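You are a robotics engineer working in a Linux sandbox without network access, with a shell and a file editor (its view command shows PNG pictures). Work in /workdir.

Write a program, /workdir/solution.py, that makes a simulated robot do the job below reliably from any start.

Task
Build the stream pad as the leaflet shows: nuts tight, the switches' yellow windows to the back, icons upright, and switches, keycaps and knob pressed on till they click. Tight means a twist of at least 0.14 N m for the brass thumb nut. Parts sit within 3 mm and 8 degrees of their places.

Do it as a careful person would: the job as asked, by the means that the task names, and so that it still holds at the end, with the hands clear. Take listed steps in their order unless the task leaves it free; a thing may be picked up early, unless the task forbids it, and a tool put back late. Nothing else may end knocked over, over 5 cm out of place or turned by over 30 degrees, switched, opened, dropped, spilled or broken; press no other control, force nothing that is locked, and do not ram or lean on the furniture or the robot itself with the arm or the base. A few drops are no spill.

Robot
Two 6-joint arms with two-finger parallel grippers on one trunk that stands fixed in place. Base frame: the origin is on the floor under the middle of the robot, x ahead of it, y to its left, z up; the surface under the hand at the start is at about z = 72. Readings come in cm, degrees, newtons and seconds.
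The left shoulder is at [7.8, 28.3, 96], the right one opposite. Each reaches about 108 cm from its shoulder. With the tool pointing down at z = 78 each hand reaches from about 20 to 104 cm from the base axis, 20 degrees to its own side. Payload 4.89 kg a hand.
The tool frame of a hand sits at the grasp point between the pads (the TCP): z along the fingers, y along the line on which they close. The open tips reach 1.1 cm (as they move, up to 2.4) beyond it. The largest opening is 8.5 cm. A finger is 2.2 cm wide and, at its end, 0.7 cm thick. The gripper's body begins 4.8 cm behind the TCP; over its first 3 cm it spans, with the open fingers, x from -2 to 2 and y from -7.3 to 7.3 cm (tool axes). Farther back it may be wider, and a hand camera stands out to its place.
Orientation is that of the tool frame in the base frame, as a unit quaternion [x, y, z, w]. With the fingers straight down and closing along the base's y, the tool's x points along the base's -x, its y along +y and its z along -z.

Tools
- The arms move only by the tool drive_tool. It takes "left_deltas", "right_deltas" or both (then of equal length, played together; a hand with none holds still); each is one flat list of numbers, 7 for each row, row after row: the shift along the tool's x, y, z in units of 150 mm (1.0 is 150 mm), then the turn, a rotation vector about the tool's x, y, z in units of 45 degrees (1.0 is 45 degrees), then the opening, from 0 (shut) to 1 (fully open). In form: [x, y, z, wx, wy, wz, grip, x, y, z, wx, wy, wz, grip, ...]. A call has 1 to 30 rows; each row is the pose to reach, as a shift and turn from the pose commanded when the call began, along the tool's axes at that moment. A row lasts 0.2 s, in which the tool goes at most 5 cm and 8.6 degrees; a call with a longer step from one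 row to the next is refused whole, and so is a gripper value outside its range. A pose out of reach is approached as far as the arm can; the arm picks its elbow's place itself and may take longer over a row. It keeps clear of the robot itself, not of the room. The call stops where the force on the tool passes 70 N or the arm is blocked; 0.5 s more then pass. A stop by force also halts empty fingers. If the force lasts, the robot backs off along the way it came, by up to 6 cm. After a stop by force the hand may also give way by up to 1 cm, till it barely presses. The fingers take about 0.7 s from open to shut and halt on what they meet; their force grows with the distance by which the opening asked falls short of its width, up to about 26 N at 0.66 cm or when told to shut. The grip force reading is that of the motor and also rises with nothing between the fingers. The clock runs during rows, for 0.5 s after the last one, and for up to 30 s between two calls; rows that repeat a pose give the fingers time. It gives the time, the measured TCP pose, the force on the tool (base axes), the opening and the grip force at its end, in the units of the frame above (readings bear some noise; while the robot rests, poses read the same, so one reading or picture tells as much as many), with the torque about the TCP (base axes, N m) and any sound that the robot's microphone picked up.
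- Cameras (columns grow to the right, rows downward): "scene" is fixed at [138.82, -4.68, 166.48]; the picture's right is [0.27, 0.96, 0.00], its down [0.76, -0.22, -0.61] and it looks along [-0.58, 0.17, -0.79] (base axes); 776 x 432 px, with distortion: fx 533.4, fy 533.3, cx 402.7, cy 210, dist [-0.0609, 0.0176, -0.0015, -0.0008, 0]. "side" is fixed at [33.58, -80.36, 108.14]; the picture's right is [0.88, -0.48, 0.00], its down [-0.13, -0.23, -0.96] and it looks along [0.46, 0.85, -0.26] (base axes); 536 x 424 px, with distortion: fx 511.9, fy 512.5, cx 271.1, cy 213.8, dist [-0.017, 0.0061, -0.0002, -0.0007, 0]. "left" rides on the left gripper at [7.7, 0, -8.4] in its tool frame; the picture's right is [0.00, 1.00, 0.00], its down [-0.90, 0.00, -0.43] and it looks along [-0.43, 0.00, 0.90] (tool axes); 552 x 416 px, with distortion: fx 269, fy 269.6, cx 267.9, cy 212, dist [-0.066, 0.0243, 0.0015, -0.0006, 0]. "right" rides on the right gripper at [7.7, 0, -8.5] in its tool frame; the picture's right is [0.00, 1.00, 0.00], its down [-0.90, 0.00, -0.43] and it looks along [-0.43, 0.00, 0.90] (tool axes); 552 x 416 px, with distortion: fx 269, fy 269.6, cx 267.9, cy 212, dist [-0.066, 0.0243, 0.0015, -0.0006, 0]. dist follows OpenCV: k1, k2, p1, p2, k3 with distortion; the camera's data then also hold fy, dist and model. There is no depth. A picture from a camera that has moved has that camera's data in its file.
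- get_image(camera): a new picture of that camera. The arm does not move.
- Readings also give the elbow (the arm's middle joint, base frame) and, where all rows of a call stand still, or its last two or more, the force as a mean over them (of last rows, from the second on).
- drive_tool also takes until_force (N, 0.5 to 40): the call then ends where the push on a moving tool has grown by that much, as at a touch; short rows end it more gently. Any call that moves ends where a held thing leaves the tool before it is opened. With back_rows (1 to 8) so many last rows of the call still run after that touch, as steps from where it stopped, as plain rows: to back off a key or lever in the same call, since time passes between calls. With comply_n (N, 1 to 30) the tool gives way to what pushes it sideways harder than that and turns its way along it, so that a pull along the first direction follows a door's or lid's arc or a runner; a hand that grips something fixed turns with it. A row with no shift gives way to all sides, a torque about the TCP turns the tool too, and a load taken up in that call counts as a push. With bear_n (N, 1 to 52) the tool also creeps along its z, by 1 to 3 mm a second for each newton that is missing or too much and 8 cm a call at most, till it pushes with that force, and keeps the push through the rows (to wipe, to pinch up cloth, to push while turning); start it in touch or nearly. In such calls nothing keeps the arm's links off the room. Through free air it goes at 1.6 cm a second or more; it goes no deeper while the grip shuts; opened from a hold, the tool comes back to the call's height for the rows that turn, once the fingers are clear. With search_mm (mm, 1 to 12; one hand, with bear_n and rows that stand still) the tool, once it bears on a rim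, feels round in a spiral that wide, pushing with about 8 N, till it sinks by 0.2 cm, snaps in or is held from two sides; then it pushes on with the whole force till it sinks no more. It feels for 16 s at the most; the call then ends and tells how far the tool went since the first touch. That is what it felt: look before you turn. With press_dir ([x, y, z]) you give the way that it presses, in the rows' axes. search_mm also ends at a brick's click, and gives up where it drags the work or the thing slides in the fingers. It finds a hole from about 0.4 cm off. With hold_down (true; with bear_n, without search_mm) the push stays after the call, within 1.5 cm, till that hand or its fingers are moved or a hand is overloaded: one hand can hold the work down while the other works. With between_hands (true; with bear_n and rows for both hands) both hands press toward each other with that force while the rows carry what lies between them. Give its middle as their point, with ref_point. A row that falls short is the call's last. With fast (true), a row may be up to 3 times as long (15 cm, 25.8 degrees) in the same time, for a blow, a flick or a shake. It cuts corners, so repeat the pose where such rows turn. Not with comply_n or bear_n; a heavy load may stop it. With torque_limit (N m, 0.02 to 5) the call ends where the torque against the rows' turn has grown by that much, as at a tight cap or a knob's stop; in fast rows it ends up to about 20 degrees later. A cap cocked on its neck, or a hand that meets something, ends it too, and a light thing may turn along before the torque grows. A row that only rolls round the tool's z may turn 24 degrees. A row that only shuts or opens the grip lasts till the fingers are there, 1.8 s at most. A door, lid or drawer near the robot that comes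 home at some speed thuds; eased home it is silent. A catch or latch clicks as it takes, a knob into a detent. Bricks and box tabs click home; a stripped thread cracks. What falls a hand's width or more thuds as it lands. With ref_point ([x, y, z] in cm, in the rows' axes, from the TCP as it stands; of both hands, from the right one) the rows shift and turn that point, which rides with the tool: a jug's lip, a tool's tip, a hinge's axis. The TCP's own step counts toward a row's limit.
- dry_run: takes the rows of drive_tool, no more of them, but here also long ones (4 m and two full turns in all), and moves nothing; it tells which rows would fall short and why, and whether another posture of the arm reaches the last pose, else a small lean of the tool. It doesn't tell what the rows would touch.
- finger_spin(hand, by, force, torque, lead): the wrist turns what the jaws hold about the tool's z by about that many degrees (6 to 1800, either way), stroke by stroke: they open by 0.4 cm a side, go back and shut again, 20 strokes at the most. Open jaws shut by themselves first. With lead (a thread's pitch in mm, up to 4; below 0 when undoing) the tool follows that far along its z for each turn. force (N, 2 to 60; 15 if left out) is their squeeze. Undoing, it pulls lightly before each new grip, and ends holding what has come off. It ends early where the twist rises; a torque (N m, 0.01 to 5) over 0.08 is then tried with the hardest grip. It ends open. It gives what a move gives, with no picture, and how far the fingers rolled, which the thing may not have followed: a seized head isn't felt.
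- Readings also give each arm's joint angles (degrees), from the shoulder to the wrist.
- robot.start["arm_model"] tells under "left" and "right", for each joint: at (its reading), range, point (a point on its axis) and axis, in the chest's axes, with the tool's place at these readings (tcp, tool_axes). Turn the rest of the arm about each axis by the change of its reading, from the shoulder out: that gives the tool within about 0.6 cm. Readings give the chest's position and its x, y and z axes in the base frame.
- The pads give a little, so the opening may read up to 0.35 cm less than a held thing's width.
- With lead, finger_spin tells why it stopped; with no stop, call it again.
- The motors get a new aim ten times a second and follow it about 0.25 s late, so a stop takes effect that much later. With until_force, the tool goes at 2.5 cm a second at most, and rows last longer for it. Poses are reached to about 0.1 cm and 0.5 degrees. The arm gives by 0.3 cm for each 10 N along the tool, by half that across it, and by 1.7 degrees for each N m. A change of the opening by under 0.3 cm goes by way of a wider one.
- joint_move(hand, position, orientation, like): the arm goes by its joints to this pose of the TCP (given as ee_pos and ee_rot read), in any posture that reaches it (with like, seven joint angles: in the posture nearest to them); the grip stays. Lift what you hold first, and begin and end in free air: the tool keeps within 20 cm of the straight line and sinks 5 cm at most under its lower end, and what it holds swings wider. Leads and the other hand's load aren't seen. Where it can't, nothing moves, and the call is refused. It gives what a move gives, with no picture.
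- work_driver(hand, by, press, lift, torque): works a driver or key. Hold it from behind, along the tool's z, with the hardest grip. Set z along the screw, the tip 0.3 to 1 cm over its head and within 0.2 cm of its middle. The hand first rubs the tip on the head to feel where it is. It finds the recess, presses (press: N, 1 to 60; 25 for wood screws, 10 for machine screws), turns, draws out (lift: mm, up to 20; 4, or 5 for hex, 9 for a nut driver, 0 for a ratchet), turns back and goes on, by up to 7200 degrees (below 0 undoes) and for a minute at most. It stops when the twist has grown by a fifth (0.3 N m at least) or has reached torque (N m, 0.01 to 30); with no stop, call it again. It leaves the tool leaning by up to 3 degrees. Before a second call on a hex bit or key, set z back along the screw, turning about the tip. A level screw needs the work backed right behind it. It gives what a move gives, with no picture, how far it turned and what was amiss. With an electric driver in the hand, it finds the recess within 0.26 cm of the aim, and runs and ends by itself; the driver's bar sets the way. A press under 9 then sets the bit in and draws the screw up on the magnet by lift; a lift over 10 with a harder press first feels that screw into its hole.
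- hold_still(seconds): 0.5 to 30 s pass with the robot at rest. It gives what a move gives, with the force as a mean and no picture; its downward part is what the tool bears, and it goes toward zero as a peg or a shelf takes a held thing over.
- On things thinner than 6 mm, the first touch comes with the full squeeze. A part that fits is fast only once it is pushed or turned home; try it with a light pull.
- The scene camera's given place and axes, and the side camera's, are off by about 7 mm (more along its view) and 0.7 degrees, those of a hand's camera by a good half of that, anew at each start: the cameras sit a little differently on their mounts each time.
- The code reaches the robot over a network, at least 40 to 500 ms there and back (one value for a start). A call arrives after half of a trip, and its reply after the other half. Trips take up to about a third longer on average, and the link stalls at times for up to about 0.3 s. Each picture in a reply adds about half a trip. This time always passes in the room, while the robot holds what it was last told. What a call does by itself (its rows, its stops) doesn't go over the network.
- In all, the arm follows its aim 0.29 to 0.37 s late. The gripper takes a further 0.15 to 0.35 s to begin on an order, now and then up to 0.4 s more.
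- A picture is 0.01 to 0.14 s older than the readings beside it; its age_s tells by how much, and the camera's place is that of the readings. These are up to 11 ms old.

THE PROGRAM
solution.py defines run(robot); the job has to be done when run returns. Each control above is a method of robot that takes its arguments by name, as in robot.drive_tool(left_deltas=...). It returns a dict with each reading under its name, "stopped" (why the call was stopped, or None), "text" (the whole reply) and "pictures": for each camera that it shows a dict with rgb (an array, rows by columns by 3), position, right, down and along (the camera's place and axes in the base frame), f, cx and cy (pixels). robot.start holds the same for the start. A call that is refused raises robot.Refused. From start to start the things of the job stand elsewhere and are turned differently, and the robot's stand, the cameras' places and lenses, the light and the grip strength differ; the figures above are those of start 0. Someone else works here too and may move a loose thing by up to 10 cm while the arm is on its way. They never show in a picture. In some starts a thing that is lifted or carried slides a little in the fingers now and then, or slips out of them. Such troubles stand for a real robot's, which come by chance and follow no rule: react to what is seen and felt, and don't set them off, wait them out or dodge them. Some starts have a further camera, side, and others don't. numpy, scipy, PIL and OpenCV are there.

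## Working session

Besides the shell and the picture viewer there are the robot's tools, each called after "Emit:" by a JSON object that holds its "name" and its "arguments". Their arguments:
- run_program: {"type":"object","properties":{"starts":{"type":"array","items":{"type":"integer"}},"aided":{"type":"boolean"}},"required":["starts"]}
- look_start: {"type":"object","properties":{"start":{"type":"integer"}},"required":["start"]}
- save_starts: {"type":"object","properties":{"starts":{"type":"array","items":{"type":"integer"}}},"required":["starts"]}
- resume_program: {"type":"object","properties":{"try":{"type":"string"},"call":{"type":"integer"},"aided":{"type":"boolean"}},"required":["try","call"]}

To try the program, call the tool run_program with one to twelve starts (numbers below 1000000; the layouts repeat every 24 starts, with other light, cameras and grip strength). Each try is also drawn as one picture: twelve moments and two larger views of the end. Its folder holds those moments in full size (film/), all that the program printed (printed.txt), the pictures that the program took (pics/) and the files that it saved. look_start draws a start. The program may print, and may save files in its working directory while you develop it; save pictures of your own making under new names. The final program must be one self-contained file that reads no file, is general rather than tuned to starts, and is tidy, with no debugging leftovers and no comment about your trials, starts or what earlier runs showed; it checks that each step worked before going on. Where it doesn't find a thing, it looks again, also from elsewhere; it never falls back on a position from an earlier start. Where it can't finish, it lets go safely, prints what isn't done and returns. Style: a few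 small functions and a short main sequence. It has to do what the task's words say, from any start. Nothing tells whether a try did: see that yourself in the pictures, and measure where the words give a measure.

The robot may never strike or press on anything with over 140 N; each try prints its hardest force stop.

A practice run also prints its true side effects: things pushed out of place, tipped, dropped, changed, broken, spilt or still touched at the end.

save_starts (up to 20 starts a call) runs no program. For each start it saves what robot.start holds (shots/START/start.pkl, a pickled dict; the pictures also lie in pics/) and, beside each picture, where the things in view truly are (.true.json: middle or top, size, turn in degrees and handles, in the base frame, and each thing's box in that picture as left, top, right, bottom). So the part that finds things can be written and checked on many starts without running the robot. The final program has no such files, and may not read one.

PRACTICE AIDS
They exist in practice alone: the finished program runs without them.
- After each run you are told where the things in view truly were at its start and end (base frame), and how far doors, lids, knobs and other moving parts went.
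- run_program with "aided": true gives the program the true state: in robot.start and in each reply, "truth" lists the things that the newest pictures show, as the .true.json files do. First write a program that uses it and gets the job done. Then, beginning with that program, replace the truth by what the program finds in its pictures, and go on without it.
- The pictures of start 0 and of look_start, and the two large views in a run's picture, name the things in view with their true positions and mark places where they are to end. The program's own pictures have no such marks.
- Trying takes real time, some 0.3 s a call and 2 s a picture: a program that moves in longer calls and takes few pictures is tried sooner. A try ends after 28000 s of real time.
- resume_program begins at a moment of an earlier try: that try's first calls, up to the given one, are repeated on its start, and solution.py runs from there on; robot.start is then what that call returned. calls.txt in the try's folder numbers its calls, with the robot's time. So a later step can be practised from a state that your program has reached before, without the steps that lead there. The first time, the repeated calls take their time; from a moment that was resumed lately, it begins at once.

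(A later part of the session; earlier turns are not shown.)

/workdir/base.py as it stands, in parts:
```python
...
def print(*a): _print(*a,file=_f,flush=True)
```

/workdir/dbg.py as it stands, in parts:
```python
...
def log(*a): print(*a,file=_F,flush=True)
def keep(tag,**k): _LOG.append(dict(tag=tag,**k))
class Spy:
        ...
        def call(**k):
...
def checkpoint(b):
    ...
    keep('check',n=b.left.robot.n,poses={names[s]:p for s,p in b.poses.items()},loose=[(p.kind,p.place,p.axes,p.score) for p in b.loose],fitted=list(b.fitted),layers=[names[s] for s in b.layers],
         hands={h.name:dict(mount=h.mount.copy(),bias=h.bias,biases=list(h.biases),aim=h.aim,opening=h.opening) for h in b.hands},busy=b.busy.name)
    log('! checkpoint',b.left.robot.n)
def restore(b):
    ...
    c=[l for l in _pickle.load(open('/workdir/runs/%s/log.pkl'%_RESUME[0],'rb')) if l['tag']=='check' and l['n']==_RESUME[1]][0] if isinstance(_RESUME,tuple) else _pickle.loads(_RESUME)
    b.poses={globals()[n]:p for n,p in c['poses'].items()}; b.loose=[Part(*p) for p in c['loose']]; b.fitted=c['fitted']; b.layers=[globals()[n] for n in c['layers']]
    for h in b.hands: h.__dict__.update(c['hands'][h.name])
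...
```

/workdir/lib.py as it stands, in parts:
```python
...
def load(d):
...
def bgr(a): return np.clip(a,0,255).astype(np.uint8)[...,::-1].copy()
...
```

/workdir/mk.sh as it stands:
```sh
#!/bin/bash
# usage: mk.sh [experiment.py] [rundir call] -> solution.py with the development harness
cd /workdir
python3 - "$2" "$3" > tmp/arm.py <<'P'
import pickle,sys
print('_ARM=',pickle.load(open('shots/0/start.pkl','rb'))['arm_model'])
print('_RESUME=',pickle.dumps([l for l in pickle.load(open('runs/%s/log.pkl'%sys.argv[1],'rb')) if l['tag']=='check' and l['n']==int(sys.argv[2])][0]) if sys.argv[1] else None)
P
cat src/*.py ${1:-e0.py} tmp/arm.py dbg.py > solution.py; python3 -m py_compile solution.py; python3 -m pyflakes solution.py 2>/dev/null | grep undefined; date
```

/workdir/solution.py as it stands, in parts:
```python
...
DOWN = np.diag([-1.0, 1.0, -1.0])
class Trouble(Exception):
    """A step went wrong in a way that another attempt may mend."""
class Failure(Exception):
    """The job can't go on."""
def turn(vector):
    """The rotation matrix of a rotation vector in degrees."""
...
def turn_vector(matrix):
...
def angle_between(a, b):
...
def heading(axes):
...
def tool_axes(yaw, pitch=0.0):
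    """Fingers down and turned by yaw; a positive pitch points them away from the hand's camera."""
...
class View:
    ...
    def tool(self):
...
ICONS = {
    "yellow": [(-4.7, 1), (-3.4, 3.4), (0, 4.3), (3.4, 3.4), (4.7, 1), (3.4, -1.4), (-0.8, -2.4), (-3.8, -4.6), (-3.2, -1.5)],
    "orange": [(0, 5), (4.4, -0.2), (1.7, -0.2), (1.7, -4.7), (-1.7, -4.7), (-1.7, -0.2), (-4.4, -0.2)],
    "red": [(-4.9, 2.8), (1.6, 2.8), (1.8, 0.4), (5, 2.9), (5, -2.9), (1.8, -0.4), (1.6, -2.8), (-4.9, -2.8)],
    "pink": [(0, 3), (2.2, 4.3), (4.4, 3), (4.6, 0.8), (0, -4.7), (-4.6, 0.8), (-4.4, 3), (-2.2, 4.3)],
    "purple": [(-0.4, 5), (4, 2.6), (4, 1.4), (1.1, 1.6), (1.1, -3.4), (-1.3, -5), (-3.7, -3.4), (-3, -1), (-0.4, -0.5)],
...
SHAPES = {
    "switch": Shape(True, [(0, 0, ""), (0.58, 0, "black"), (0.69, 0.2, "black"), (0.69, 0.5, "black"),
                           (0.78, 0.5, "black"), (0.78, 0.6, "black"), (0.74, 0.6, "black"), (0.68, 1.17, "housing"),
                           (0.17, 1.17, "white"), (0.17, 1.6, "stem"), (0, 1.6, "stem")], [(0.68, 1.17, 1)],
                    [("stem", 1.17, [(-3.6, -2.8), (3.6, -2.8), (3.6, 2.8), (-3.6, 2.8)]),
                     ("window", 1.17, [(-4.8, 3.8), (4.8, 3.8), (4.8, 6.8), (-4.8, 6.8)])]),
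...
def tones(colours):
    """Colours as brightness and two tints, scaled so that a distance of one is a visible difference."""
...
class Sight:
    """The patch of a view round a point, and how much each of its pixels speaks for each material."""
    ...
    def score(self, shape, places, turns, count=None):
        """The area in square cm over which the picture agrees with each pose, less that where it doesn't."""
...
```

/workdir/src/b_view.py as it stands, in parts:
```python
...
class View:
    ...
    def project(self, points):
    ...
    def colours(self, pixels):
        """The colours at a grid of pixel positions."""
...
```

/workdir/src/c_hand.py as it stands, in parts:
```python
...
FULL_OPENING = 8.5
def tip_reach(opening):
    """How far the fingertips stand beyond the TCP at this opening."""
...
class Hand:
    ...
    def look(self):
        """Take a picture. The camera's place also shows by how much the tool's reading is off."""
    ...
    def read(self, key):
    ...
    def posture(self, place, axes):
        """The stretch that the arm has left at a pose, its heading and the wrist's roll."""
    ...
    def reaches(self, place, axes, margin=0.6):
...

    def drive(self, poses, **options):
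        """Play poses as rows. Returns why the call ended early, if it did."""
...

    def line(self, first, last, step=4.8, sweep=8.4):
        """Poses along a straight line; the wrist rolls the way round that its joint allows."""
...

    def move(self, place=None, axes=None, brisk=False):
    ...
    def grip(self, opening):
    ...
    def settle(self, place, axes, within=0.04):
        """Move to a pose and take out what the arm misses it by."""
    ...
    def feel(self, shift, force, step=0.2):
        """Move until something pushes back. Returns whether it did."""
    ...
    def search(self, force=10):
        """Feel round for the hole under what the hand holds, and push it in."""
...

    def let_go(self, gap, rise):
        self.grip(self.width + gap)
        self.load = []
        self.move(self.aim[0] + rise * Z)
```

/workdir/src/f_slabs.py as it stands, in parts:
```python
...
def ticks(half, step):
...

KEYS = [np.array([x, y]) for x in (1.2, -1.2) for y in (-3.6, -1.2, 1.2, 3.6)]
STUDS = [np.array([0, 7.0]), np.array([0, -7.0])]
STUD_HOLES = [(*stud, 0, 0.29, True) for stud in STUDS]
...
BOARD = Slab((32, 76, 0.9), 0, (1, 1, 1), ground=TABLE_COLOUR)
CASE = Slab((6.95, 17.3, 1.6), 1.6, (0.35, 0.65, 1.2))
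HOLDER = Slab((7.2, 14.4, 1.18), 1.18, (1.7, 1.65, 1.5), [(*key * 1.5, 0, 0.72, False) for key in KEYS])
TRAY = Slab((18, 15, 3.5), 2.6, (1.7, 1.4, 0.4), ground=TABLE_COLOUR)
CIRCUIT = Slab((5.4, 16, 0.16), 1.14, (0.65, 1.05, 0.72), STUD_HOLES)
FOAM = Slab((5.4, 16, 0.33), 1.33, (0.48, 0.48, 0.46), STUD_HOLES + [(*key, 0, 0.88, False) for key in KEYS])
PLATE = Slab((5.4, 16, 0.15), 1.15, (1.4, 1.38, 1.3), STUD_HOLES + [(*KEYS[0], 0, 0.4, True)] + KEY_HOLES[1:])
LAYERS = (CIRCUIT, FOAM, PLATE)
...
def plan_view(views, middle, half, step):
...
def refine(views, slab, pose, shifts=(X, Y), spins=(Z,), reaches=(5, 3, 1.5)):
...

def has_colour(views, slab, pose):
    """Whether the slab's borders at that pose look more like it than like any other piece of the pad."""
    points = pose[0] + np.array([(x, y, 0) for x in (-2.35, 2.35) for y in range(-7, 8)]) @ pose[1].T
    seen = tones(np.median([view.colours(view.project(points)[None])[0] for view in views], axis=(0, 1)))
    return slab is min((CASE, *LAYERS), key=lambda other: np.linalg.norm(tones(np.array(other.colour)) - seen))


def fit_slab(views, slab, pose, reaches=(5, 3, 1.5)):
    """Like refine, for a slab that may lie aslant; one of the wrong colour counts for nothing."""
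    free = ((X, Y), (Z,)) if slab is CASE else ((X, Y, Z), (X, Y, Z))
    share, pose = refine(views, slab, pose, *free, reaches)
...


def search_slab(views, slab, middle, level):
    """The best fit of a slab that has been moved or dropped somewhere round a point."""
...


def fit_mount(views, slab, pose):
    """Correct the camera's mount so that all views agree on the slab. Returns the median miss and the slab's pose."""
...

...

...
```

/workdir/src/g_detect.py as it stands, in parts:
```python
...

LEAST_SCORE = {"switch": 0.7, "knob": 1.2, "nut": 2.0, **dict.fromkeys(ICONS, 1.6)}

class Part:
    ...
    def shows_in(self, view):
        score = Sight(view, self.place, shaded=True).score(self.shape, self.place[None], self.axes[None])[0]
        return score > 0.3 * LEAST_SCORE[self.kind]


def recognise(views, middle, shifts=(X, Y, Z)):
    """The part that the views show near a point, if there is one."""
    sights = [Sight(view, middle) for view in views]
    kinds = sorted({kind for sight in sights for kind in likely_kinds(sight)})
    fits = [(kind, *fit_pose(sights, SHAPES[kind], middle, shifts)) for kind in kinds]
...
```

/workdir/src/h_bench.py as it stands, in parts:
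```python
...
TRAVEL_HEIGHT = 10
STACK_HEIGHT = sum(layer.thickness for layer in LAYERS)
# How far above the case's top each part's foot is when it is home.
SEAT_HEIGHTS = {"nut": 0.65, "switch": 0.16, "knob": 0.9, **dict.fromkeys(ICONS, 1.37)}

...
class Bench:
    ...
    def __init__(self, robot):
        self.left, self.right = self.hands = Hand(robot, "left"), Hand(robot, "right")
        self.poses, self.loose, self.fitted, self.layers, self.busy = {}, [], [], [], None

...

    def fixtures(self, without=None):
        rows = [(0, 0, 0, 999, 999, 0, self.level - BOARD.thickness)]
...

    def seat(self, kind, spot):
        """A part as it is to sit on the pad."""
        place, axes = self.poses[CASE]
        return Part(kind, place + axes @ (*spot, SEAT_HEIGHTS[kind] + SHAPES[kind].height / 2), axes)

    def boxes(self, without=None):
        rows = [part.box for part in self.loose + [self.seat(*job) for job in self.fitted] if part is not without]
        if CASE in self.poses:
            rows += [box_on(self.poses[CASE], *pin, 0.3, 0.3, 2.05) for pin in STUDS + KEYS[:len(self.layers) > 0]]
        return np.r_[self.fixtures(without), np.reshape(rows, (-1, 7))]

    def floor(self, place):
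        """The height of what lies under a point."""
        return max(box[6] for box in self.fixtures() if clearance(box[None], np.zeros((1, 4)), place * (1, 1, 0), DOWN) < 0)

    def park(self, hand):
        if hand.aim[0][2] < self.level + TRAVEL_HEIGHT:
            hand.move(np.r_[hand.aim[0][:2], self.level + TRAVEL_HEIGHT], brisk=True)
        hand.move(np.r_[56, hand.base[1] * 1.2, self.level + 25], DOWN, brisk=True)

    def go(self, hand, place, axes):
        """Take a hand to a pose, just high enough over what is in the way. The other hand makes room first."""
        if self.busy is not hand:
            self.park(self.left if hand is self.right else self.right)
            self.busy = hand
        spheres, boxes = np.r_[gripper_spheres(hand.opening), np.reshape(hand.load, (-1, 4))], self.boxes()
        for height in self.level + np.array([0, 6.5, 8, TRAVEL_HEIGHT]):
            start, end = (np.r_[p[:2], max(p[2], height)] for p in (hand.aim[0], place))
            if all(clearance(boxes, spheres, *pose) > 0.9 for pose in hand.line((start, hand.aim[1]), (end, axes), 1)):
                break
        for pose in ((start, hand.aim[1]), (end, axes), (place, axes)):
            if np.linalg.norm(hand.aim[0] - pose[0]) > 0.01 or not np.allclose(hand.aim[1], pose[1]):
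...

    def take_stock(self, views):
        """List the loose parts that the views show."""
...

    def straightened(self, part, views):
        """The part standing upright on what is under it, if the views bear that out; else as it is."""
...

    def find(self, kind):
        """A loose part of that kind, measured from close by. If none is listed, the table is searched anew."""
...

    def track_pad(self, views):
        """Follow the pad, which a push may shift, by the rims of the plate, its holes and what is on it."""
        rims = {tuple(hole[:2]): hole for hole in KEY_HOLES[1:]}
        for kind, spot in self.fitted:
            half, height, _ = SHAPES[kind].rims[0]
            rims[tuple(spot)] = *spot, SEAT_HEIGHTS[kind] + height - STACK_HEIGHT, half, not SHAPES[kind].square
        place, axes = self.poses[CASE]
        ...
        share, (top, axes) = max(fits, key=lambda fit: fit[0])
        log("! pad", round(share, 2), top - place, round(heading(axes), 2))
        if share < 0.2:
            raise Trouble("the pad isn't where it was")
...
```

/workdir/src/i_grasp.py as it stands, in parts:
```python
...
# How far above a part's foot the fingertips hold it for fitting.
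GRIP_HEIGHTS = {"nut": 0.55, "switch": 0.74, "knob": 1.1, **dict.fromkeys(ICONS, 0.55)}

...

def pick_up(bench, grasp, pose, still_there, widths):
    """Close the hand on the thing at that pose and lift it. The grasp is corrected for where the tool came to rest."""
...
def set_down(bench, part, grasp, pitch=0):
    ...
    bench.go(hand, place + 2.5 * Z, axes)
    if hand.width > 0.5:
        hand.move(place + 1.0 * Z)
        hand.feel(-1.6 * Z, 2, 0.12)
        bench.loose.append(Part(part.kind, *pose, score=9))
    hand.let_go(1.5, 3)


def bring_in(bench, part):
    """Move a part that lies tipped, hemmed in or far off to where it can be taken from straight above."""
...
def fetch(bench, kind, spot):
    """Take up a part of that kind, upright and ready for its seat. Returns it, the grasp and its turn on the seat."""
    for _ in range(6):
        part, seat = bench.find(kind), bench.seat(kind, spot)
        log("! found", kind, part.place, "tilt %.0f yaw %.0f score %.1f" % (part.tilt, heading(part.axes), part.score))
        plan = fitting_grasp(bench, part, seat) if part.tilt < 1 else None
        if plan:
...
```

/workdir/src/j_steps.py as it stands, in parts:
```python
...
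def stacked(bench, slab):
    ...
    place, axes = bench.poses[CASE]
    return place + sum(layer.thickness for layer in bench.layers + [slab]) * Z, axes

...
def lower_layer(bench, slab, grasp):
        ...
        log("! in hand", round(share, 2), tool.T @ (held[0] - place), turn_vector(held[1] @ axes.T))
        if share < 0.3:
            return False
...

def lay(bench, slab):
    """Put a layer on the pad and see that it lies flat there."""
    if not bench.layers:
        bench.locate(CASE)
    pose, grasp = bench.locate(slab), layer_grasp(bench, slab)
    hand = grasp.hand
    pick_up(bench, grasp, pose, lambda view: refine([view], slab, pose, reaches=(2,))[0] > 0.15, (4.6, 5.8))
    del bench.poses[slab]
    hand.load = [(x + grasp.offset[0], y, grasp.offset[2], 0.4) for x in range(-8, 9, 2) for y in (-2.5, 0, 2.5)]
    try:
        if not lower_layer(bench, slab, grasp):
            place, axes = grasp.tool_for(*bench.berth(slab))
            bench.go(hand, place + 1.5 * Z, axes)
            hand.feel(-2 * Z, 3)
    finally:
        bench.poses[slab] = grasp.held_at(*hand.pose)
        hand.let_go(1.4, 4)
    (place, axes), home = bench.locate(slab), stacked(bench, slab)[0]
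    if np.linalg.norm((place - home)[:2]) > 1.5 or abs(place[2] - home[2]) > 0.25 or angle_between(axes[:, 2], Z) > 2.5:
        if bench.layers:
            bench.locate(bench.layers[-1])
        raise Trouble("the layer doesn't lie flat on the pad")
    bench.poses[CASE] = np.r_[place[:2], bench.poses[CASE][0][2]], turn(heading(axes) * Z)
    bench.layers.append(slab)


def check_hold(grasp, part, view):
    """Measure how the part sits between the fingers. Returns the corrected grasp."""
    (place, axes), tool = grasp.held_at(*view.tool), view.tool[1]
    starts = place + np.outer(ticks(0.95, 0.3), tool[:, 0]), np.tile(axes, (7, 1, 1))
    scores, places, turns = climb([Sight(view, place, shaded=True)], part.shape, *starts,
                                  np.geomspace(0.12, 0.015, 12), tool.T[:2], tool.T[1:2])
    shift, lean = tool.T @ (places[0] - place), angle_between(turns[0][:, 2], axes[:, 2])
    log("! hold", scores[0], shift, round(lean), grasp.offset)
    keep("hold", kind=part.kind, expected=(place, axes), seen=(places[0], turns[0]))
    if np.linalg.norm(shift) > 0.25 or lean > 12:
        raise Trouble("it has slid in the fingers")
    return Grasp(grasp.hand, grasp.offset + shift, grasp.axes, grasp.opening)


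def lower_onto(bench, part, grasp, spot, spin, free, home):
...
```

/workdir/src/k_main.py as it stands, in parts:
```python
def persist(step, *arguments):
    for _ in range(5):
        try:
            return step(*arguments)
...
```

```bash
cd /workdir && cp -r src src_v18 && python3 - <<'E'
import re
def sub(f,a,b):
    s=open('src/'+f).read(); assert s.count(a)==1,(f,a,s.count(a)); open('src/'+f,'w').write(s.replace(a,b))
def cut(f,a,b,new):
    s=open('src/'+f).read(); i=s.index(a); j=s.index(b,i) if b else len(s); open('src/'+f,'w').write(s[:i]+new+s[j:])

# ---- hand
cut('c_hand.py','    def drive(self','    def line(','''    def call(self, control, **arguments):
        """Use one of the robot's controls, and note what was heard meanwhile. Returns the reply's text."""
        try:
            self.reply = getattr(self.robot, control)(**arguments)
        except self.robot.Refused as refusal:
            raise Trouble(f"the {self.name} hand refused a move: {refusal}") from None
        text = self.reply["text"]
        self.sounds += re.findall(r"snap|pop|crack", " ".join(re.findall(r"heard:.*", text)))
        if self.load and ("left the tool" in text or self.width < 0.5):
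            self.aim, self.load = self.pose, []
            raise Trouble("it slipped out of the fingers")
        return text

    def drive(self, poses, **options):
        """Play poses as rows. Returns why the call ended early, if it did."""
        place, axes = self.aim
        rows = [np.r_[axes.T @ (p - place) / 15, turn_vector(axes.T @ a) / 45, self.opening / FULL_OPENING]
                for p, a in poses]
        text = self.call("drive_tool", **{self.name + "_deltas": np.ravel(rows).tolist()}, **options)
        fell_short = "out of reach" in text and np.linalg.norm(self.pose[0] - poses[-1][0]) > 0.5
        short = self.reply["stopped"] or ("out of reach" if fell_short else None)
        self.aim = self.pose if short or "bear_n" in options else poses[-1]
        return short

''')
cut('c_hand.py','    def let_go(',None,'''    def let_go(self, gap, rise):
        self.load = []
        self.grip(self.width + gap)
        self.move(self.aim[0] + rise * Z)
''')

# ---- slabs
sub('f_slabs.py','KEYS = [np.array([x, y]) for x','KEYS = [(x, y) for x')
sub('f_slabs.py','STUDS = [np.array([0, 7.0]), np.array([0, -7.0])]','STUDS = [(0, 7), (0, -7)]')
sub('f_slabs.py','[(*key * 1.5, 0, 0.72, False) for key in KEYS]','[(1.5 * x, 1.5 * y, 0, 0.72, False) for x, y in KEYS]')
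sub('f_slabs.py','np.array([(x, y, 0) for x in (-2.35, 2.35) for y in range(-7, 8)])','np.array([(side * (slab.half[0] - 0.35), y, 0) for side in (-1, 1) for y in range(-7, 8)])')
cut('f_slabs.py','def search_slab','def fit_mount','''def search_slab(views, slab, topmost, middle, level):
    """The best fit of a slab, known by what lies topmost on it, that has been moved or dropped round a point."""
    fits = []
    for height in [middle[2]] if slab is CASE else level + np.array([0.2, 1.3, 2.5, 3.6]):
        _, (place, axes) = spot(views, topmost, np.r_[middle[:2], height], (22, 22), 0.25, range(-60, 61, 5))
        for slope in [0] if slab is CASE else (0, -12, 12):
            fits.append(fit_slab(views, slab, (place, axes @ turn(slope * X)), (10, 6, 3, 1.5)))
    return max(fits, key=lambda fit: fit[0])


''')

# ---- detection
sub('g_detect.py','LEAST_SCORE = {"switch": 0.7,','''def stands_out(views, ground):
    """Whether there is more than flat print at a point of the ground: a thing looks different from another side."""
    plans = [cv2.GaussianBlur(tones(plan_view([view], ground, (1.3, 1.3), 0.07)), (0, 0), 2) for view in views]
    change = plans[0] - plans[-1]
    return len(views) < 2 or np.linalg.norm(change - np.median(change, axis=(0, 1)), axis=-1).mean() > 0.9


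LEAST_SCORE = {"switch": 0.6,''')
sub('g_detect.py','return score > 0.3 * LEAST_SCORE[self.kind]','return score > LEAST_SCORE[self.kind] / 2 - 0.55')
sub('g_detect.py','def recognise(views, middle, shifts=(X, Y, Z)):','def recognise(views, middle, shifts=(X, Y, Z), wanted=SHAPES):')
sub('g_detect.py','for kind in likely_kinds(sight)})','for kind in likely_kinds(sight) if kind in wanted})')

# ---- bench
sub('h_bench.py','"knob": 0.9','"knob": 0.73')
sub('h_bench.py','self.poses, self.loose, self.fitted, self.layers, self.busy = {}, [], [], [], None','self.poses, self.loose, self.fitted, self.layers, self.mishaps, self.busy = {}, [], [], [], [], None')
cut('h_bench.py','    def fixtures(','    def park(','''    def seat(self, kind, spot):
        """A part as it is to sit on the pad."""
        place, axes = self.poses[CASE]
        return Part(kind, place + axes @ (*spot, SEAT_HEIGHTS[kind] + SHAPES[kind].height / 2), axes)

    @property
    def stack(self):
        return sum(layer.thickness for layer in self.layers)

    def fixtures(self, without=None):
        """The table, what belongs on it and the pad as far as it is built, as boxes."""
        rows = [(0, 0, 0, 999, 999, 0, self.level - BOARD.thickness)]
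        rows += [box_on(pose, 0, 0, *slab.half, abs(pose[1][2, :2]) @ slab.half) for slab, pose in self.poses.items()
                 if slab is not without]
        if self.poses:
            rows += [box_on(self.poses[BOARD], *fitting) for fitting in FITTINGS]
            rows += [box_on(self.poses[CASE], 0, 0, *PLATE.half, self.stack)]
        return np.array(rows + [self.seat(*job).box for job in self.fitted])

    def boxes(self, without=None):
        """All that a hand must keep clear of."""
        rows = [part.box for part in self.loose if part is not without]
        if self.poses:
            rows += [box_on(self.poses[CASE], *pin, 0.3, 0.3, 2.05) for pin in STUDS + KEYS[:len(self.layers) > 0]]
        return np.r_[self.fixtures(without), np.reshape(rows, (-1, 7))]

    def floor(self, place):
        """The height of what lies under a point."""
        return max(box[6] for box in self.fixtures() if clearance(box[None], np.zeros((1, 4)), place * (1, 1, 0), DOWN) < 0)

''')
cut('h_bench.py','    def take_stock(','    def straightened(','''    def add(self, parts):
        """List the parts that aren't known yet, the likeliest first."""
        for part in sorted(filter(None, parts), key=lambda part: -part.score):
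            known = self.loose + [self.seat(*job) for job in self.fitted if job[0] == part.kind]
            if all(np.linalg.norm(other.place - part.place) > 1.2 for other in known):
                self.loose.append(part)

    def take_stock(self, views):
        """List the loose parts that the views show on the board and the table."""
        seen = []
        for view in views:
            for place in blobs(view, self.level + 0.4):
                height, eye = self.floor(place) + 0.7, view.pose[0]
                if height < self.level + 1.8:
                    seen.append(recognise([view], place + (place - eye) * (height - place[2]) / (place - eye)[2], (X, Y)))
        self.add(seen)

    def comb(self, kind, middle):
        """Search round a point closely for a part that may have fallen on or against something."""
        middle = np.r_[middle[:2], self.level + 2]
        views = self.views(self.nearer_hand(middle), middle, [(-70, -12), (70, -12)], 21)
        spots = [middle + (x, y, 0) for x in ticks(8, 1) for y in ticks(8, 1) if np.hypot(x, y) <= 8]
        parts = [recognise(views, np.r_[spot[:2], self.floor(spot) + 0.7], wanted=[kind]) for spot in spots]
        self.add(part for part in parts if part and part.score > 1.5 * LEAST_SCORE[kind])

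    def setbacks(self, part):
        """How often something has gone wrong at a part's place."""
        return sum(part.distance(place) < 2 for place in self.mishaps)

    def examine(self, guess):
        """Look at a listed part and its neighbours from close by. Returns what truly lies there."""
        hand, twist = self.nearer_hand(guess.place), (0, 40, -40)[self.setbacks(guess) % 3]
        angles = [(twist - 55, 0), (twist + 55, 0)]
        views = self.views(hand, guess.place, angles[::1 if hand.posture(*hand.aim)[2] > 0 else -1])
        for old in [part for part in self.loose if part.distance(guess.place) < 4.5]:
            self.loose.remove(old)
            if stands_out(views, np.r_[old.place[:2], self.floor(old.place)]):
                part = recognise(views, old.place)
                if part and all(map(part.shows_in, views)):
                    self.add([self.straightened(part, views)])
                elif old is not guess:
                    self.add([old])
        return next((part for part in self.loose if part.distance(guess.place) < 1.3), None)

''')
cut('h_bench.py','    def find(','    def track_pad(','''    def searches(self, kind):
        """Search ever more widely for a part, and yield after each search the kinds that are worth a close look."""
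        yield [kind]
        self.take_stock(self.scan())
        yield [kind]
        for place in self.mishaps[:-3:-1]:
            self.comb(kind, place)
            yield [kind]
        yield SHAPES
        for x in (70, 88, 60):
            self.take_stock(self.scan(x))
            yield [kind]
        for slab in (CASE, HOLDER, TRAY):
            self.comb(kind, self.poses[slab][0])
            yield [kind]

    def find(self, kind):
        """A loose part of that kind, measured from close by."""
        for kinds in self.searches(kind):
            guesses = [part for part in self.loose if part.kind in kinds]
            for guess in sorted(guesses, key=lambda part: (part.kind != kind, self.setbacks(part) > 1, -part.score)):
                part = self.examine(guess)
                log("! examined", guess.kind, guess.place, "%.1f" % guess.score, "->", part and part.kind) if not part or part.kind != kind else None
                if part and part.kind == kind:
                    return part
        raise Trouble(f"no {kind} is to be seen")

    def locate(self, slab):
        """Measure a slab where it was last known. If it isn't there, search round that place from higher up."""
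        last = pose = self.poses[slab]
        for distance in (26, 34, 42, None):
            views = self.views(self.left, pose[0], [(-70, -12), (70, -12)], 19)
            share, pose = max((fit_slab(views, slab, pose, (reach, 3, 1.5)) for reach in (4, 9)), key=lambda fit: fit[0])
            log("! locate", round(share, 2), pose[0], turn_vector(pose[1]))
            if share > (0.3 if slab is CASE else 0.45):
                self.poses[slab] = pose
                return views
            if distance:
                views = self.views(self.left, last[0], [(-20, -12), (-100, -12), (60, -12)], distance)
                topmost = self.layers[-1] if slab is CASE and self.layers else slab
                share, pose = search_slab(views, slab, topmost, last[0], self.level)
                log("! searched", round(share, 2), pose[0], turn_vector(pose[1]))
        raise Trouble("a piece of the pad isn't to be seen")

''')
sub('h_bench.py','rims = {tuple(hole[:2]): hole','rims = {hole[:2]: hole')
sub('h_bench.py','rims[tuple(spot)] =','rims[spot] =')
sub('h_bench.py','top - place, round','top - place - STACK_HEIGHT * Z, round')
sub('h_bench.py','if share < 0.2:','if share < 0.3:')
sub('h_bench.py','STACK_HEIGHT = sum(layer.thickness for layer in LAYERS)\n','')
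s=open('src/h_bench.py').read().replace('STACK_HEIGHT','self.stack'); open('src/h_bench.py','w').write(s)

# ---- grasp
sub('i_grasp.py','"knob": 1.1','"knob": 1.15')
sub('i_grasp.py','def pick_up(bench, grasp, pose, still_there, widths):','def pick_up(bench, grasp, pose, still_there, widths):')
cut('i_grasp.py','    if hand.width > 0.5:','def bring_in','''    hand.move(place + 1.0 * Z)
    hand.feel(-1.6 * Z, 2, 0.12)
    bench.loose.append(Part(part.kind, *pose, score=9))
    hand.let_go(1.5, 3)


''')
sub('i_grasp.py','''    for _ in range(6):
        part, seat''','''    for attempt in range(6):
        part, seat''')
sub('i_grasp.py','plan = fitting_grasp(bench, part, seat) if part.tilt < 1 else None','''well_seen = attempt > 0 or part.score > 1.8 * LEAST_SCORE[kind] or kind != "switch"
        plan = fitting_grasp(bench, part, seat) if part.tilt < 1 and well_seen else None''')

# ---- steps
sub('j_steps.py','return place + sum(layer.thickness for layer in bench.layers + [slab]) * Z, axes','return place + (bench.stack + slab.thickness) * Z, axes')
cut('j_steps.py','def lay(',None,'''def lay(bench, slab):
    """Put a layer on the pad and see that it lies flat there."""
    bench.locate(CASE)
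    bench.locate(slab)
    pose, grasp = bench.poses[slab], layer_grasp(bench, slab)
    hand = grasp.hand
    pick_up(bench, grasp, pose, lambda view: refine([view], slab, pose, reaches=(2,))[0] > 0.15, (4.6, 5.8))
    del bench.poses[slab]
    hand.load = [(x + grasp.offset[0], y, grasp.offset[2], 0.4) for x in range(-8, 9, 2) for y in (-2.5, 0, 2.5)]
    try:
        if not lower_layer(bench, slab, grasp):
            place, axes = grasp.tool_for(*bench.berth(slab))
            bench.go(hand, place + 1.5 * Z, axes)
            hand.feel(-2 * Z, 3)
    finally:
        bench.poses[slab] = grasp.held_at(*hand.pose)
    hand.let_go(1.4, 4)
    bench.locate(slab)
    (place, axes), home = bench.poses[slab], stacked(bench, slab)[0]
    if np.linalg.norm((place - home)[:2]) > 1.5 or abs(place[2] - home[2]) > 0.25 or angle_between(axes[:, 2], Z) > 2.5:
        raise Trouble("the layer doesn't lie flat on the pad")
    del bench.poses[slab]
    bench.poses[CASE] = np.r_[place[:2], bench.poses[CASE][0][2]], turn(heading(axes) * Z)
    bench.layers.append(slab)


def has_slid(grasp, part, view):
    """Whether the held part shows anywhere else between the fingers than where it was gripped."""
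    (place, axes), shifts = grasp.held_at(*view.tool), ticks(1.2, 0.05)
    places = place + np.outer(shifts, view.tool[1][:, 0])
    scores = Sight(view, place, shaded=True).score(part.shape, places, np.tile(axes, (len(shifts), 1, 1)))
    log("! hold %.2f %.2f %.2f" % (shifts[scores.argmax()], scores.max(), scores[abs(shifts) < 0.17].max()))
    keep("hold", kind=part.kind, expected=(place, axes))
    return scores.max() > scores[abs(shifts) < 0.17].max() + 0.1


# For each kind: how far above its seat it first meets the pad, how far above it is let go, and the push it gets.
APPROACHES = {"nut": (1.4, 0.95, 3), "switch": (0.5, 0, 7), "knob": (1.2, 0.7, 3), **dict.fromkeys(ICONS, (0.4, 0, 3))}


def lower_onto(bench, part, grasp, spot, spin):
    """Lower the held part onto its seat, till it snaps in or is as far down as the fingers take it."""
    hand, (free, short, force) = grasp.hand, APPROACHES[part.kind]

    def seated_tool():
        seat = bench.seat(part.kind, spot)
        return grasp.tool_for(seat.place, seat.axes @ spin)

    def is_in():
        log("! height", hand.pose[0] - place, hand.sounds[heard:])
        return hand.pose[0][2] < place[2] + short if short else "snap" in hand.sounds[heard:]

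    for _ in range(3):
        place, axes = seated_tool()
        bench.go(hand, place + (free + 1.6) * Z, axes)
        view = hand.look()
        if has_slid(grasp, part, view):
            raise Trouble("it slid in the fingers")
        bench.track_pad([view])
        place, axes = seated_tool()
        hand.settle(place + (free + 0.25) * Z, axes)
        heard = len(hand.sounds)
        hand.feel((0.5 - free - 0.25 if part.kind == "knob" else -free - 0.7) * Z, force, 0.1)
        if is_in():
            return
        hand.search()
        if is_in():
            return
    raise Trouble(f"the {part.kind} won't go in")


def tighten(bench, hand, spot):
    """Spin the nut down its stud till the twist asked for is reached."""
    hand.load = []
    hand.grip(hand.width + 1)
    hand.settle(bench.seat("nut", spot).place + (tip_reach(2.2) + 0.3) * Z, hand.aim[1])
    for _ in range(3):
        text = hand.call("finger_spin", hand=hand.name, by=1200, lead=0.8, torque=0.2)
        hand.aim = hand.pose
        if "rose to the torque" in text:
            return
    raise Trouble("the nut doesn't get tight")


def press(bench, kind, spot):
    """Press a part home with the shut fingertips. Returns by how much it stands proud then."""
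    hand, seat = bench.busy, bench.seat(kind, spot)
    place = seat.place + (seat.shape.height / 2 + tip_reach(0)) * Z
    turns = [tool_axes(heading(seat.axes) + yaw) for yaw in (0, 90, 180, 270)]
    axes = min((axes for axes in turns if hand.reaches(place, axes)), key=lambda axes: -np.trace(axes.T @ hand.aim[1]))
    hand.opening = 0
    bench.go(hand, place + 1.4 * Z, axes)
    hand.settle(place + 0.9 * Z, axes, 0.1)
    heard = len(hand.sounds)
    hand.feel(-1.6 * Z, 10, 0.15)
    proud = hand.pose[0][2] - place[2]
    log("! pressed", kind, hand.pose[0] - place, hand.sounds[heard:])
    hand.move(place + 1.4 * Z)
    return proud


def fit(bench, kind, spot):
    """Fetch a part and fit it at a spot of the pad."""
    if (kind, spot) in bench.fitted:
        return
    part, grasp, spin = fetch(bench, kind, spot)
    hand = grasp.hand
    try:
        lower_onto(bench, part, grasp, spot, spin)
    except Trouble as trouble:
        log("! trouble while holding:", trouble)
        if hand.load:
            set_down(bench, part, grasp)
        raise
    if kind == "nut":
        tighten(bench, hand, spot)
    bench.fitted.append((kind, spot))
    hand.let_go(0.32 if kind in ICONS else 0.5, 3)


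def press_keys(bench):
    for kind, spot in bench.fitted[:-9:-1]:
        press(bench, kind, spot)


def inspect(bench):
    views = bench.locate(CASE)
    bench.track_pad(views)
    keep("inspect", pose=bench.poses[CASE], fitted=list(bench.fitted))
''')
open('src/k_main.py','w').write('''

# ---------------------------------------------------------------- the job

NUTS = [("nut", stud) for stud in STUDS]
SWITCHES = [("switch", key) for key in KEYS[1:]]
TOPS = [*zip(ICONS, KEYS[1:]), ("knob", KEYS[0])]


def put_down(hand):
    """Lower what a hand may still hold till it rests on something, and let it go."""
    if hand.load:
        hand.feel(-12 * Z, 3, 0.45)
        hand.let_go(1.5, 3)


def persist(bench, step, *arguments):
    """Do a step. After a trouble, look at everything anew and try again."""
    for attempt in range(7):
        try:
            if attempt and step is not lay and bench.layers:
                put_down(bench.busy)
                bench.locate(CASE)
                bench.take_stock(bench.scan())
            return step(bench, *arguments)
        except Trouble as trouble:
            log("! TROUBLE", trouble, bench.busy.pose[0])
            bench.mishaps.append(bench.busy.pose[0])
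            reason = trouble
    raise Failure(reason)


def build(bench):
    for slab in LAYERS[len(bench.layers):]:
        checkpoint(bench)
        persist(bench, lay, slab)
    for stage in (NUTS, SWITCHES, TOPS):
        for job in stage:
            log("! =====", *job)
            checkpoint(bench)
            persist(bench, fit, *job)
        if stage is TOPS:
            persist(bench, press_keys)
        persist(bench, inspect)
    for hand in bench.hands:
        bench.park(hand)


def run(robot):
    bench = Bench(robot)
    restore(bench) or persist(bench, Bench.set_up)
    keep('state',mounts={h.name:h.mount.copy() for h in bench.hands})
    build(bench)
''')
s=open('dbg.py').read()
s=s.replace("busy=b.busy.name)","busy=b.busy.name,mishaps=list(b.mishaps))").replace("b.fitted=c['fitted'];","b.fitted=[(k,tuple(s)) for k,s in c['fitted']]; b.mishaps=c.get('mishaps',[]);")
open('dbg.py','w').write(s)
E
./mk.sh; python3 -m pyflakes solution.py | head; grep -an "finger_spin\|'by'" runs/017_start0/log.txt | cut -c1-420
```

```text
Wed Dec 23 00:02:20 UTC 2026
212:186 ! l t326 {'by': 1200, 'lead': 0.8, 'torque': 0.2} [75.97  8.33 78.44] F [-0.5 -0.7  0.7] w 3.16  fingers rolled: 1050.0 strokes: 7
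213:187 ! l t387 {'by': 1200, 'lead': 0.8, 'torque': 0.2} [76.01  8.43 78.25] F [0.6 0.  0.5] w 3.16  fingers rolled: 900.0 strokes: 6
214:188 ! l t422 {'by': 1200, 'lead': 0.8, 'torque': 0.2} [76.04  8.47 78.21] F [ 0.3 -0.4 -0.2] w 3.16 STOP fingers rolled: 240.0 strokes: 4 stopped: the twist at the wrist rose to the torque asked for
247:215 ! l t518 {'by': 1200, 'lead': 0.8, 'torque': 0.2} [76.21 -5.56 78.95] F [-0.5 -0.4 -0.7] w 3.18  fingers rolled: 1070.0 strokes: 7
248:216 ! l t586 {'by': 1200, 'lead': 0.8, 'torque': 0.2} [76.22 -5.58 78.66] F [1.3 1.1 0.2] w 3.18  fingers rolled: 900.0 strokes: 6
249:217 ! l t619 {'by': 1200, 'lead': 0.8, 'torque': 0.2} [76.21 -5.57 78.62] F [ 0.  -0.3  0.7] w 3.18 STOP fingers rolled: 202.0 strokes: 4 stopped: the twist at the wrist rose to the torque asked for
python3.13: No module named pyflakes
```

```bash
cd /workdir && python3 - <<'E'
def sub(f,a,b):
    s=open('src/'+f).read(); assert s.count(a)==1,(f,a,s.count(a)); open('src/'+f,'w').write(s.replace(a,b))
sub('j_steps.py','''    for _ in range(3):
        text = hand.call''','''    for _ in range(5):
        text = hand.call''')
sub('k_main.py','''            if attempt and step is not lay and bench.layers:
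                put_down(bench.busy)
''','''            if attempt:
                put_down(bench.busy)
            if attempt and step is not lay and bench.layers:
''')
E
cat > undefined.py <<'E'
import ast,builtins,sys
t=ast.parse(open(sys.argv[1] if len(sys.argv)>1 else 'solution.py').read()); d=set(dir(builtins)); u=set()
for n in ast.walk(t):
    if isinstance(n,(ast.FunctionDef,ast.ClassDef)): d.add(n.name)
    elif isinstance(n,ast.arg): d.add(n.arg)
    elif isinstance(n,ast.alias): d.add(n.asname or n.name)
    elif isinstance(n,ast.ExceptHandler): d.add(n.name)
    elif isinstance(n,ast.Name): (u if isinstance(n.ctx,ast.Load) else d).add(n.id)
if u-d: print('UNDEFINED',u-d)
E
sed -i 's/python3 -m pyflakes solution.py 2>\/dev\/null | grep undefined/python3 undefined.py/' mk.sh; ./mk.sh
export OMP_NUM_THREADS=1; cat > t24.py <<'E'
# replay of saved survey pictures through the changed bench code
from lib import *
def log(*a): print(*a)
import lib; lib.log=log; lib.keep=lambda *a,**k:0
L=load('runs/017_start0'); P=[l for l in L if l['tag']=='pic']
class R:
    start=pickle.load(open('shots/0/start.pkl','rb'))
b=Bench(R()); print(b.boxes().shape)
c=[l for l in L if l['tag']=='check'][0]; b.poses={getattr(lib,n):p for n,p in c['poses'].items()}
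t=time.time(); b.take_stock([l['v'] for l in P[:9]]); print(time.time()-t)
for p in b.loose: print(p.kind,p.place,round(p.score,1))
b.layers=list(LAYERS); b.fitted=[('nut',STUDS[0]),('switch',KEYS[1])]; print(b.boxes().shape,b.floor(b.poses[CASE][0]))
V=[l['v'] for l in P if 80<l['n']<139]
for v in V: print(fit_slab([v],CASE,b.poses[CASE])[0],end=' ')
E
python3 t24.py
```

```text
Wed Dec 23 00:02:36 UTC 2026
(1, 7)
12.397703170776367
nut [97.11 13.16 72.68] 4.7
nut [89.11 18.5  73.58] 4.2
pink [87.14 10.16 73.58] 3.3
orange [102.15  10.88  72.68] 3.1
blue [85.26 -8.24 73.58] 3.1
red [ 71.1  -34.34  73.58] 3.1
knob [ 93.01 -20.71  73.58] 3.0
purple [66.66 12.31 73.58] 2.9
green [ 79.14 -18.05  73.58] 2.9
yellow [66.87  6.12 73.58] 2.6
switch [ 88.72 -38.24  72.68] 2.4
switch [ 63.51 -28.35  72.68] 2.1
switch [ 93.06 -10.41  73.58] 2.1
switch [94.51  2.81 73.58] 2.0
switch [ 99.05 -19.08  72.68] 2.0
switch [ 94.53 -33.31  73.58] 1.6
switch [ 80.45 -24.8   73.58] 1.3
switch [ 94.26 -30.5   73.58] 0.9
(32, 7) 75.1209145295427
0.0 0.0 0.0 0.0 0.0 0.0 0.0 0.0 0.0 0.0 
```

```bash
cd /workdir && export OMP_NUM_THREADS=1; cat > t24.py <<'E'
from lib import *
import lib
L=load('runs/017_start0'); P=[l for l in L if l['tag']=='pic']
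c=[l for l in L if l['tag']=='check'][0]; pose=c['poses']['CASE']; print(pose)
ims=[]
for l in P:
  if 45<l['n']<139:
    v=l['v']; sh,p=refine([v],CASE,pose)
    points = pose[0] + np.array([(side * (CASE.half[0] - 0.35), y, 0) for side in (-1, 1) for y in range(-7, 8)]) @ pose[1].T
    print(l['n'],round(sh,2),has_colour([v],CASE,pose),np.median(v.colours(v.project(points)[None])[0],0))
    if sh>.4: ims.append(bgr(v.rgb))
sheet(ims[:6],'tmp/a.png',3,.9)
E
python3 t24.py
```

```text
(array([76.14,  1.48, 74.48]), array([[ 1.  , -0.01,  0.  ],
       [ 0.01,  1.  ,  0.  ],
       [ 0.  ,  0.  ,  1.  ]]))
48 0.73 True [0.4  0.66 0.84]
50 0.62 False [0.59 0.8  0.83]
52 0.0 False [0.42 0.42 0.42]
54 0.0 True [0.16 0.31 0.55]
57 0.0 False [1.28 1.26 1.27]
65 0.41 False [0.35 0.85 0.48]
74 0.73 True [0.4  0.68 0.84]
76 0.62 False [0.59 0.8  0.82]
78 0.05 False [0.38 0.48 0.53]
80 0.0 False [1.11 1.08 1.1 ]
84 0.0 False [0.97 0.97 0.97]
93 0.2 False [0.43 0.41 0.4 ]
100 0.24 False [0.43 0.41 0.4 ]
110 0.76 False [0.38 0.62 0.76]
112 0.62 False [0.61 0.78 0.8 ]
114 0.0 False [0.82 0.82 0.83]
116 0.0 False [0.92 0.94 0.94]
120 0.0 False [0.94 0.96 0.97]
126 0.02 False [1.32 1.28 1.25]
133 0.14 False [1.31 1.26 1.22]
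```

View /workdir/tmp/a.png

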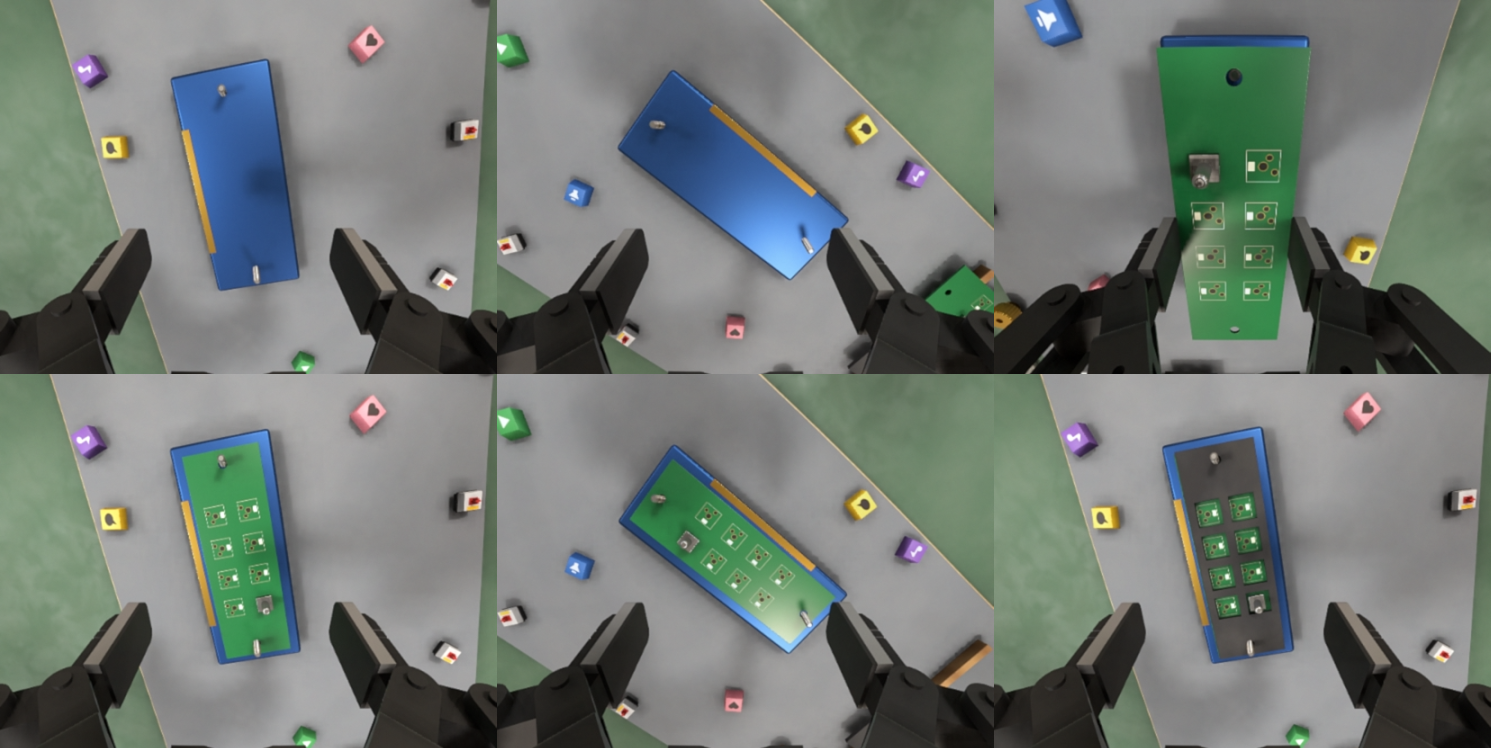

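```bash
cd /workdir && export OMP_NUM_THREADS=1; python3 - <<'E'
def cut(f,a,b,new):
    s=open('src/'+f).read(); i=s.index(a); j=s.index(b,i) if b else len(s); open('src/'+f,'w').write(s[:i]+new+s[j:])
cut('f_slabs.py','def has_colour','def fit_slab','''def has_colour(views, slab, pose):
    """Whether much of the slab's border at that pose looks more like it than like any other piece of the pad."""
    border = np.array([(side * (slab.half[0] - 0.35), y, 0) for side in (-1, 1) for y in range(-7, 8)])
    seen = tones(np.concatenate([view.colours(view.project(pose[0] + border @ pose[1].T)[None]) for view in views]))
    pieces = (CASE, *LAYERS)
    nearest = np.argmin([np.linalg.norm(seen - tones(np.array(piece.colour)), axis=-1) for piece in pieces], axis=0)
    return np.mean(nearest == pieces.index(slab)) > 0.3


''')
E
cat >> t24.py <<'E'
Q={l['n']:l['v'] for l in P}
for a,b in ((48,50),(74,76),(110,112)):
    print([round(fit_slab([Q[a],Q[b]],s,(pose[0]+h*Z,pose[1]))[0],2) for s,h in ((CASE,0),(CIRCUIT,.16),(FOAM,.49),(PLATE,.64))],[fit_slab([Q[a],Q[b]],s,(pose[0]+h*Z,pose[1]))[1][0]-pose[0] for s,h in ((CIRCUIT,.16),(FOAM,.49))])
E
python3 t24.py | tail -3; ./mk.sh
```

```text
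[np.float64(0.68), np.float64(0.0), np.float64(0.0), np.float64(0.0)] [array([-0.27, -0.06,  0.28]), array([-0.36, -0.31,  0.77])]
[np.float64(0.64), np.float64(0.76), np.float64(0.0), np.float64(0.0)] [array([-0.03, -0.07,  0.13]), array([-0.03,  0.04,  0.14])]
[np.float64(0.63), np.float64(0.0), np.float64(0.61), np.float64(0.0)] [array([0.07, 0.  , 0.45]), array([0.07, 0.03, 0.44])]
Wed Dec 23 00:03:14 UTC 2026
```

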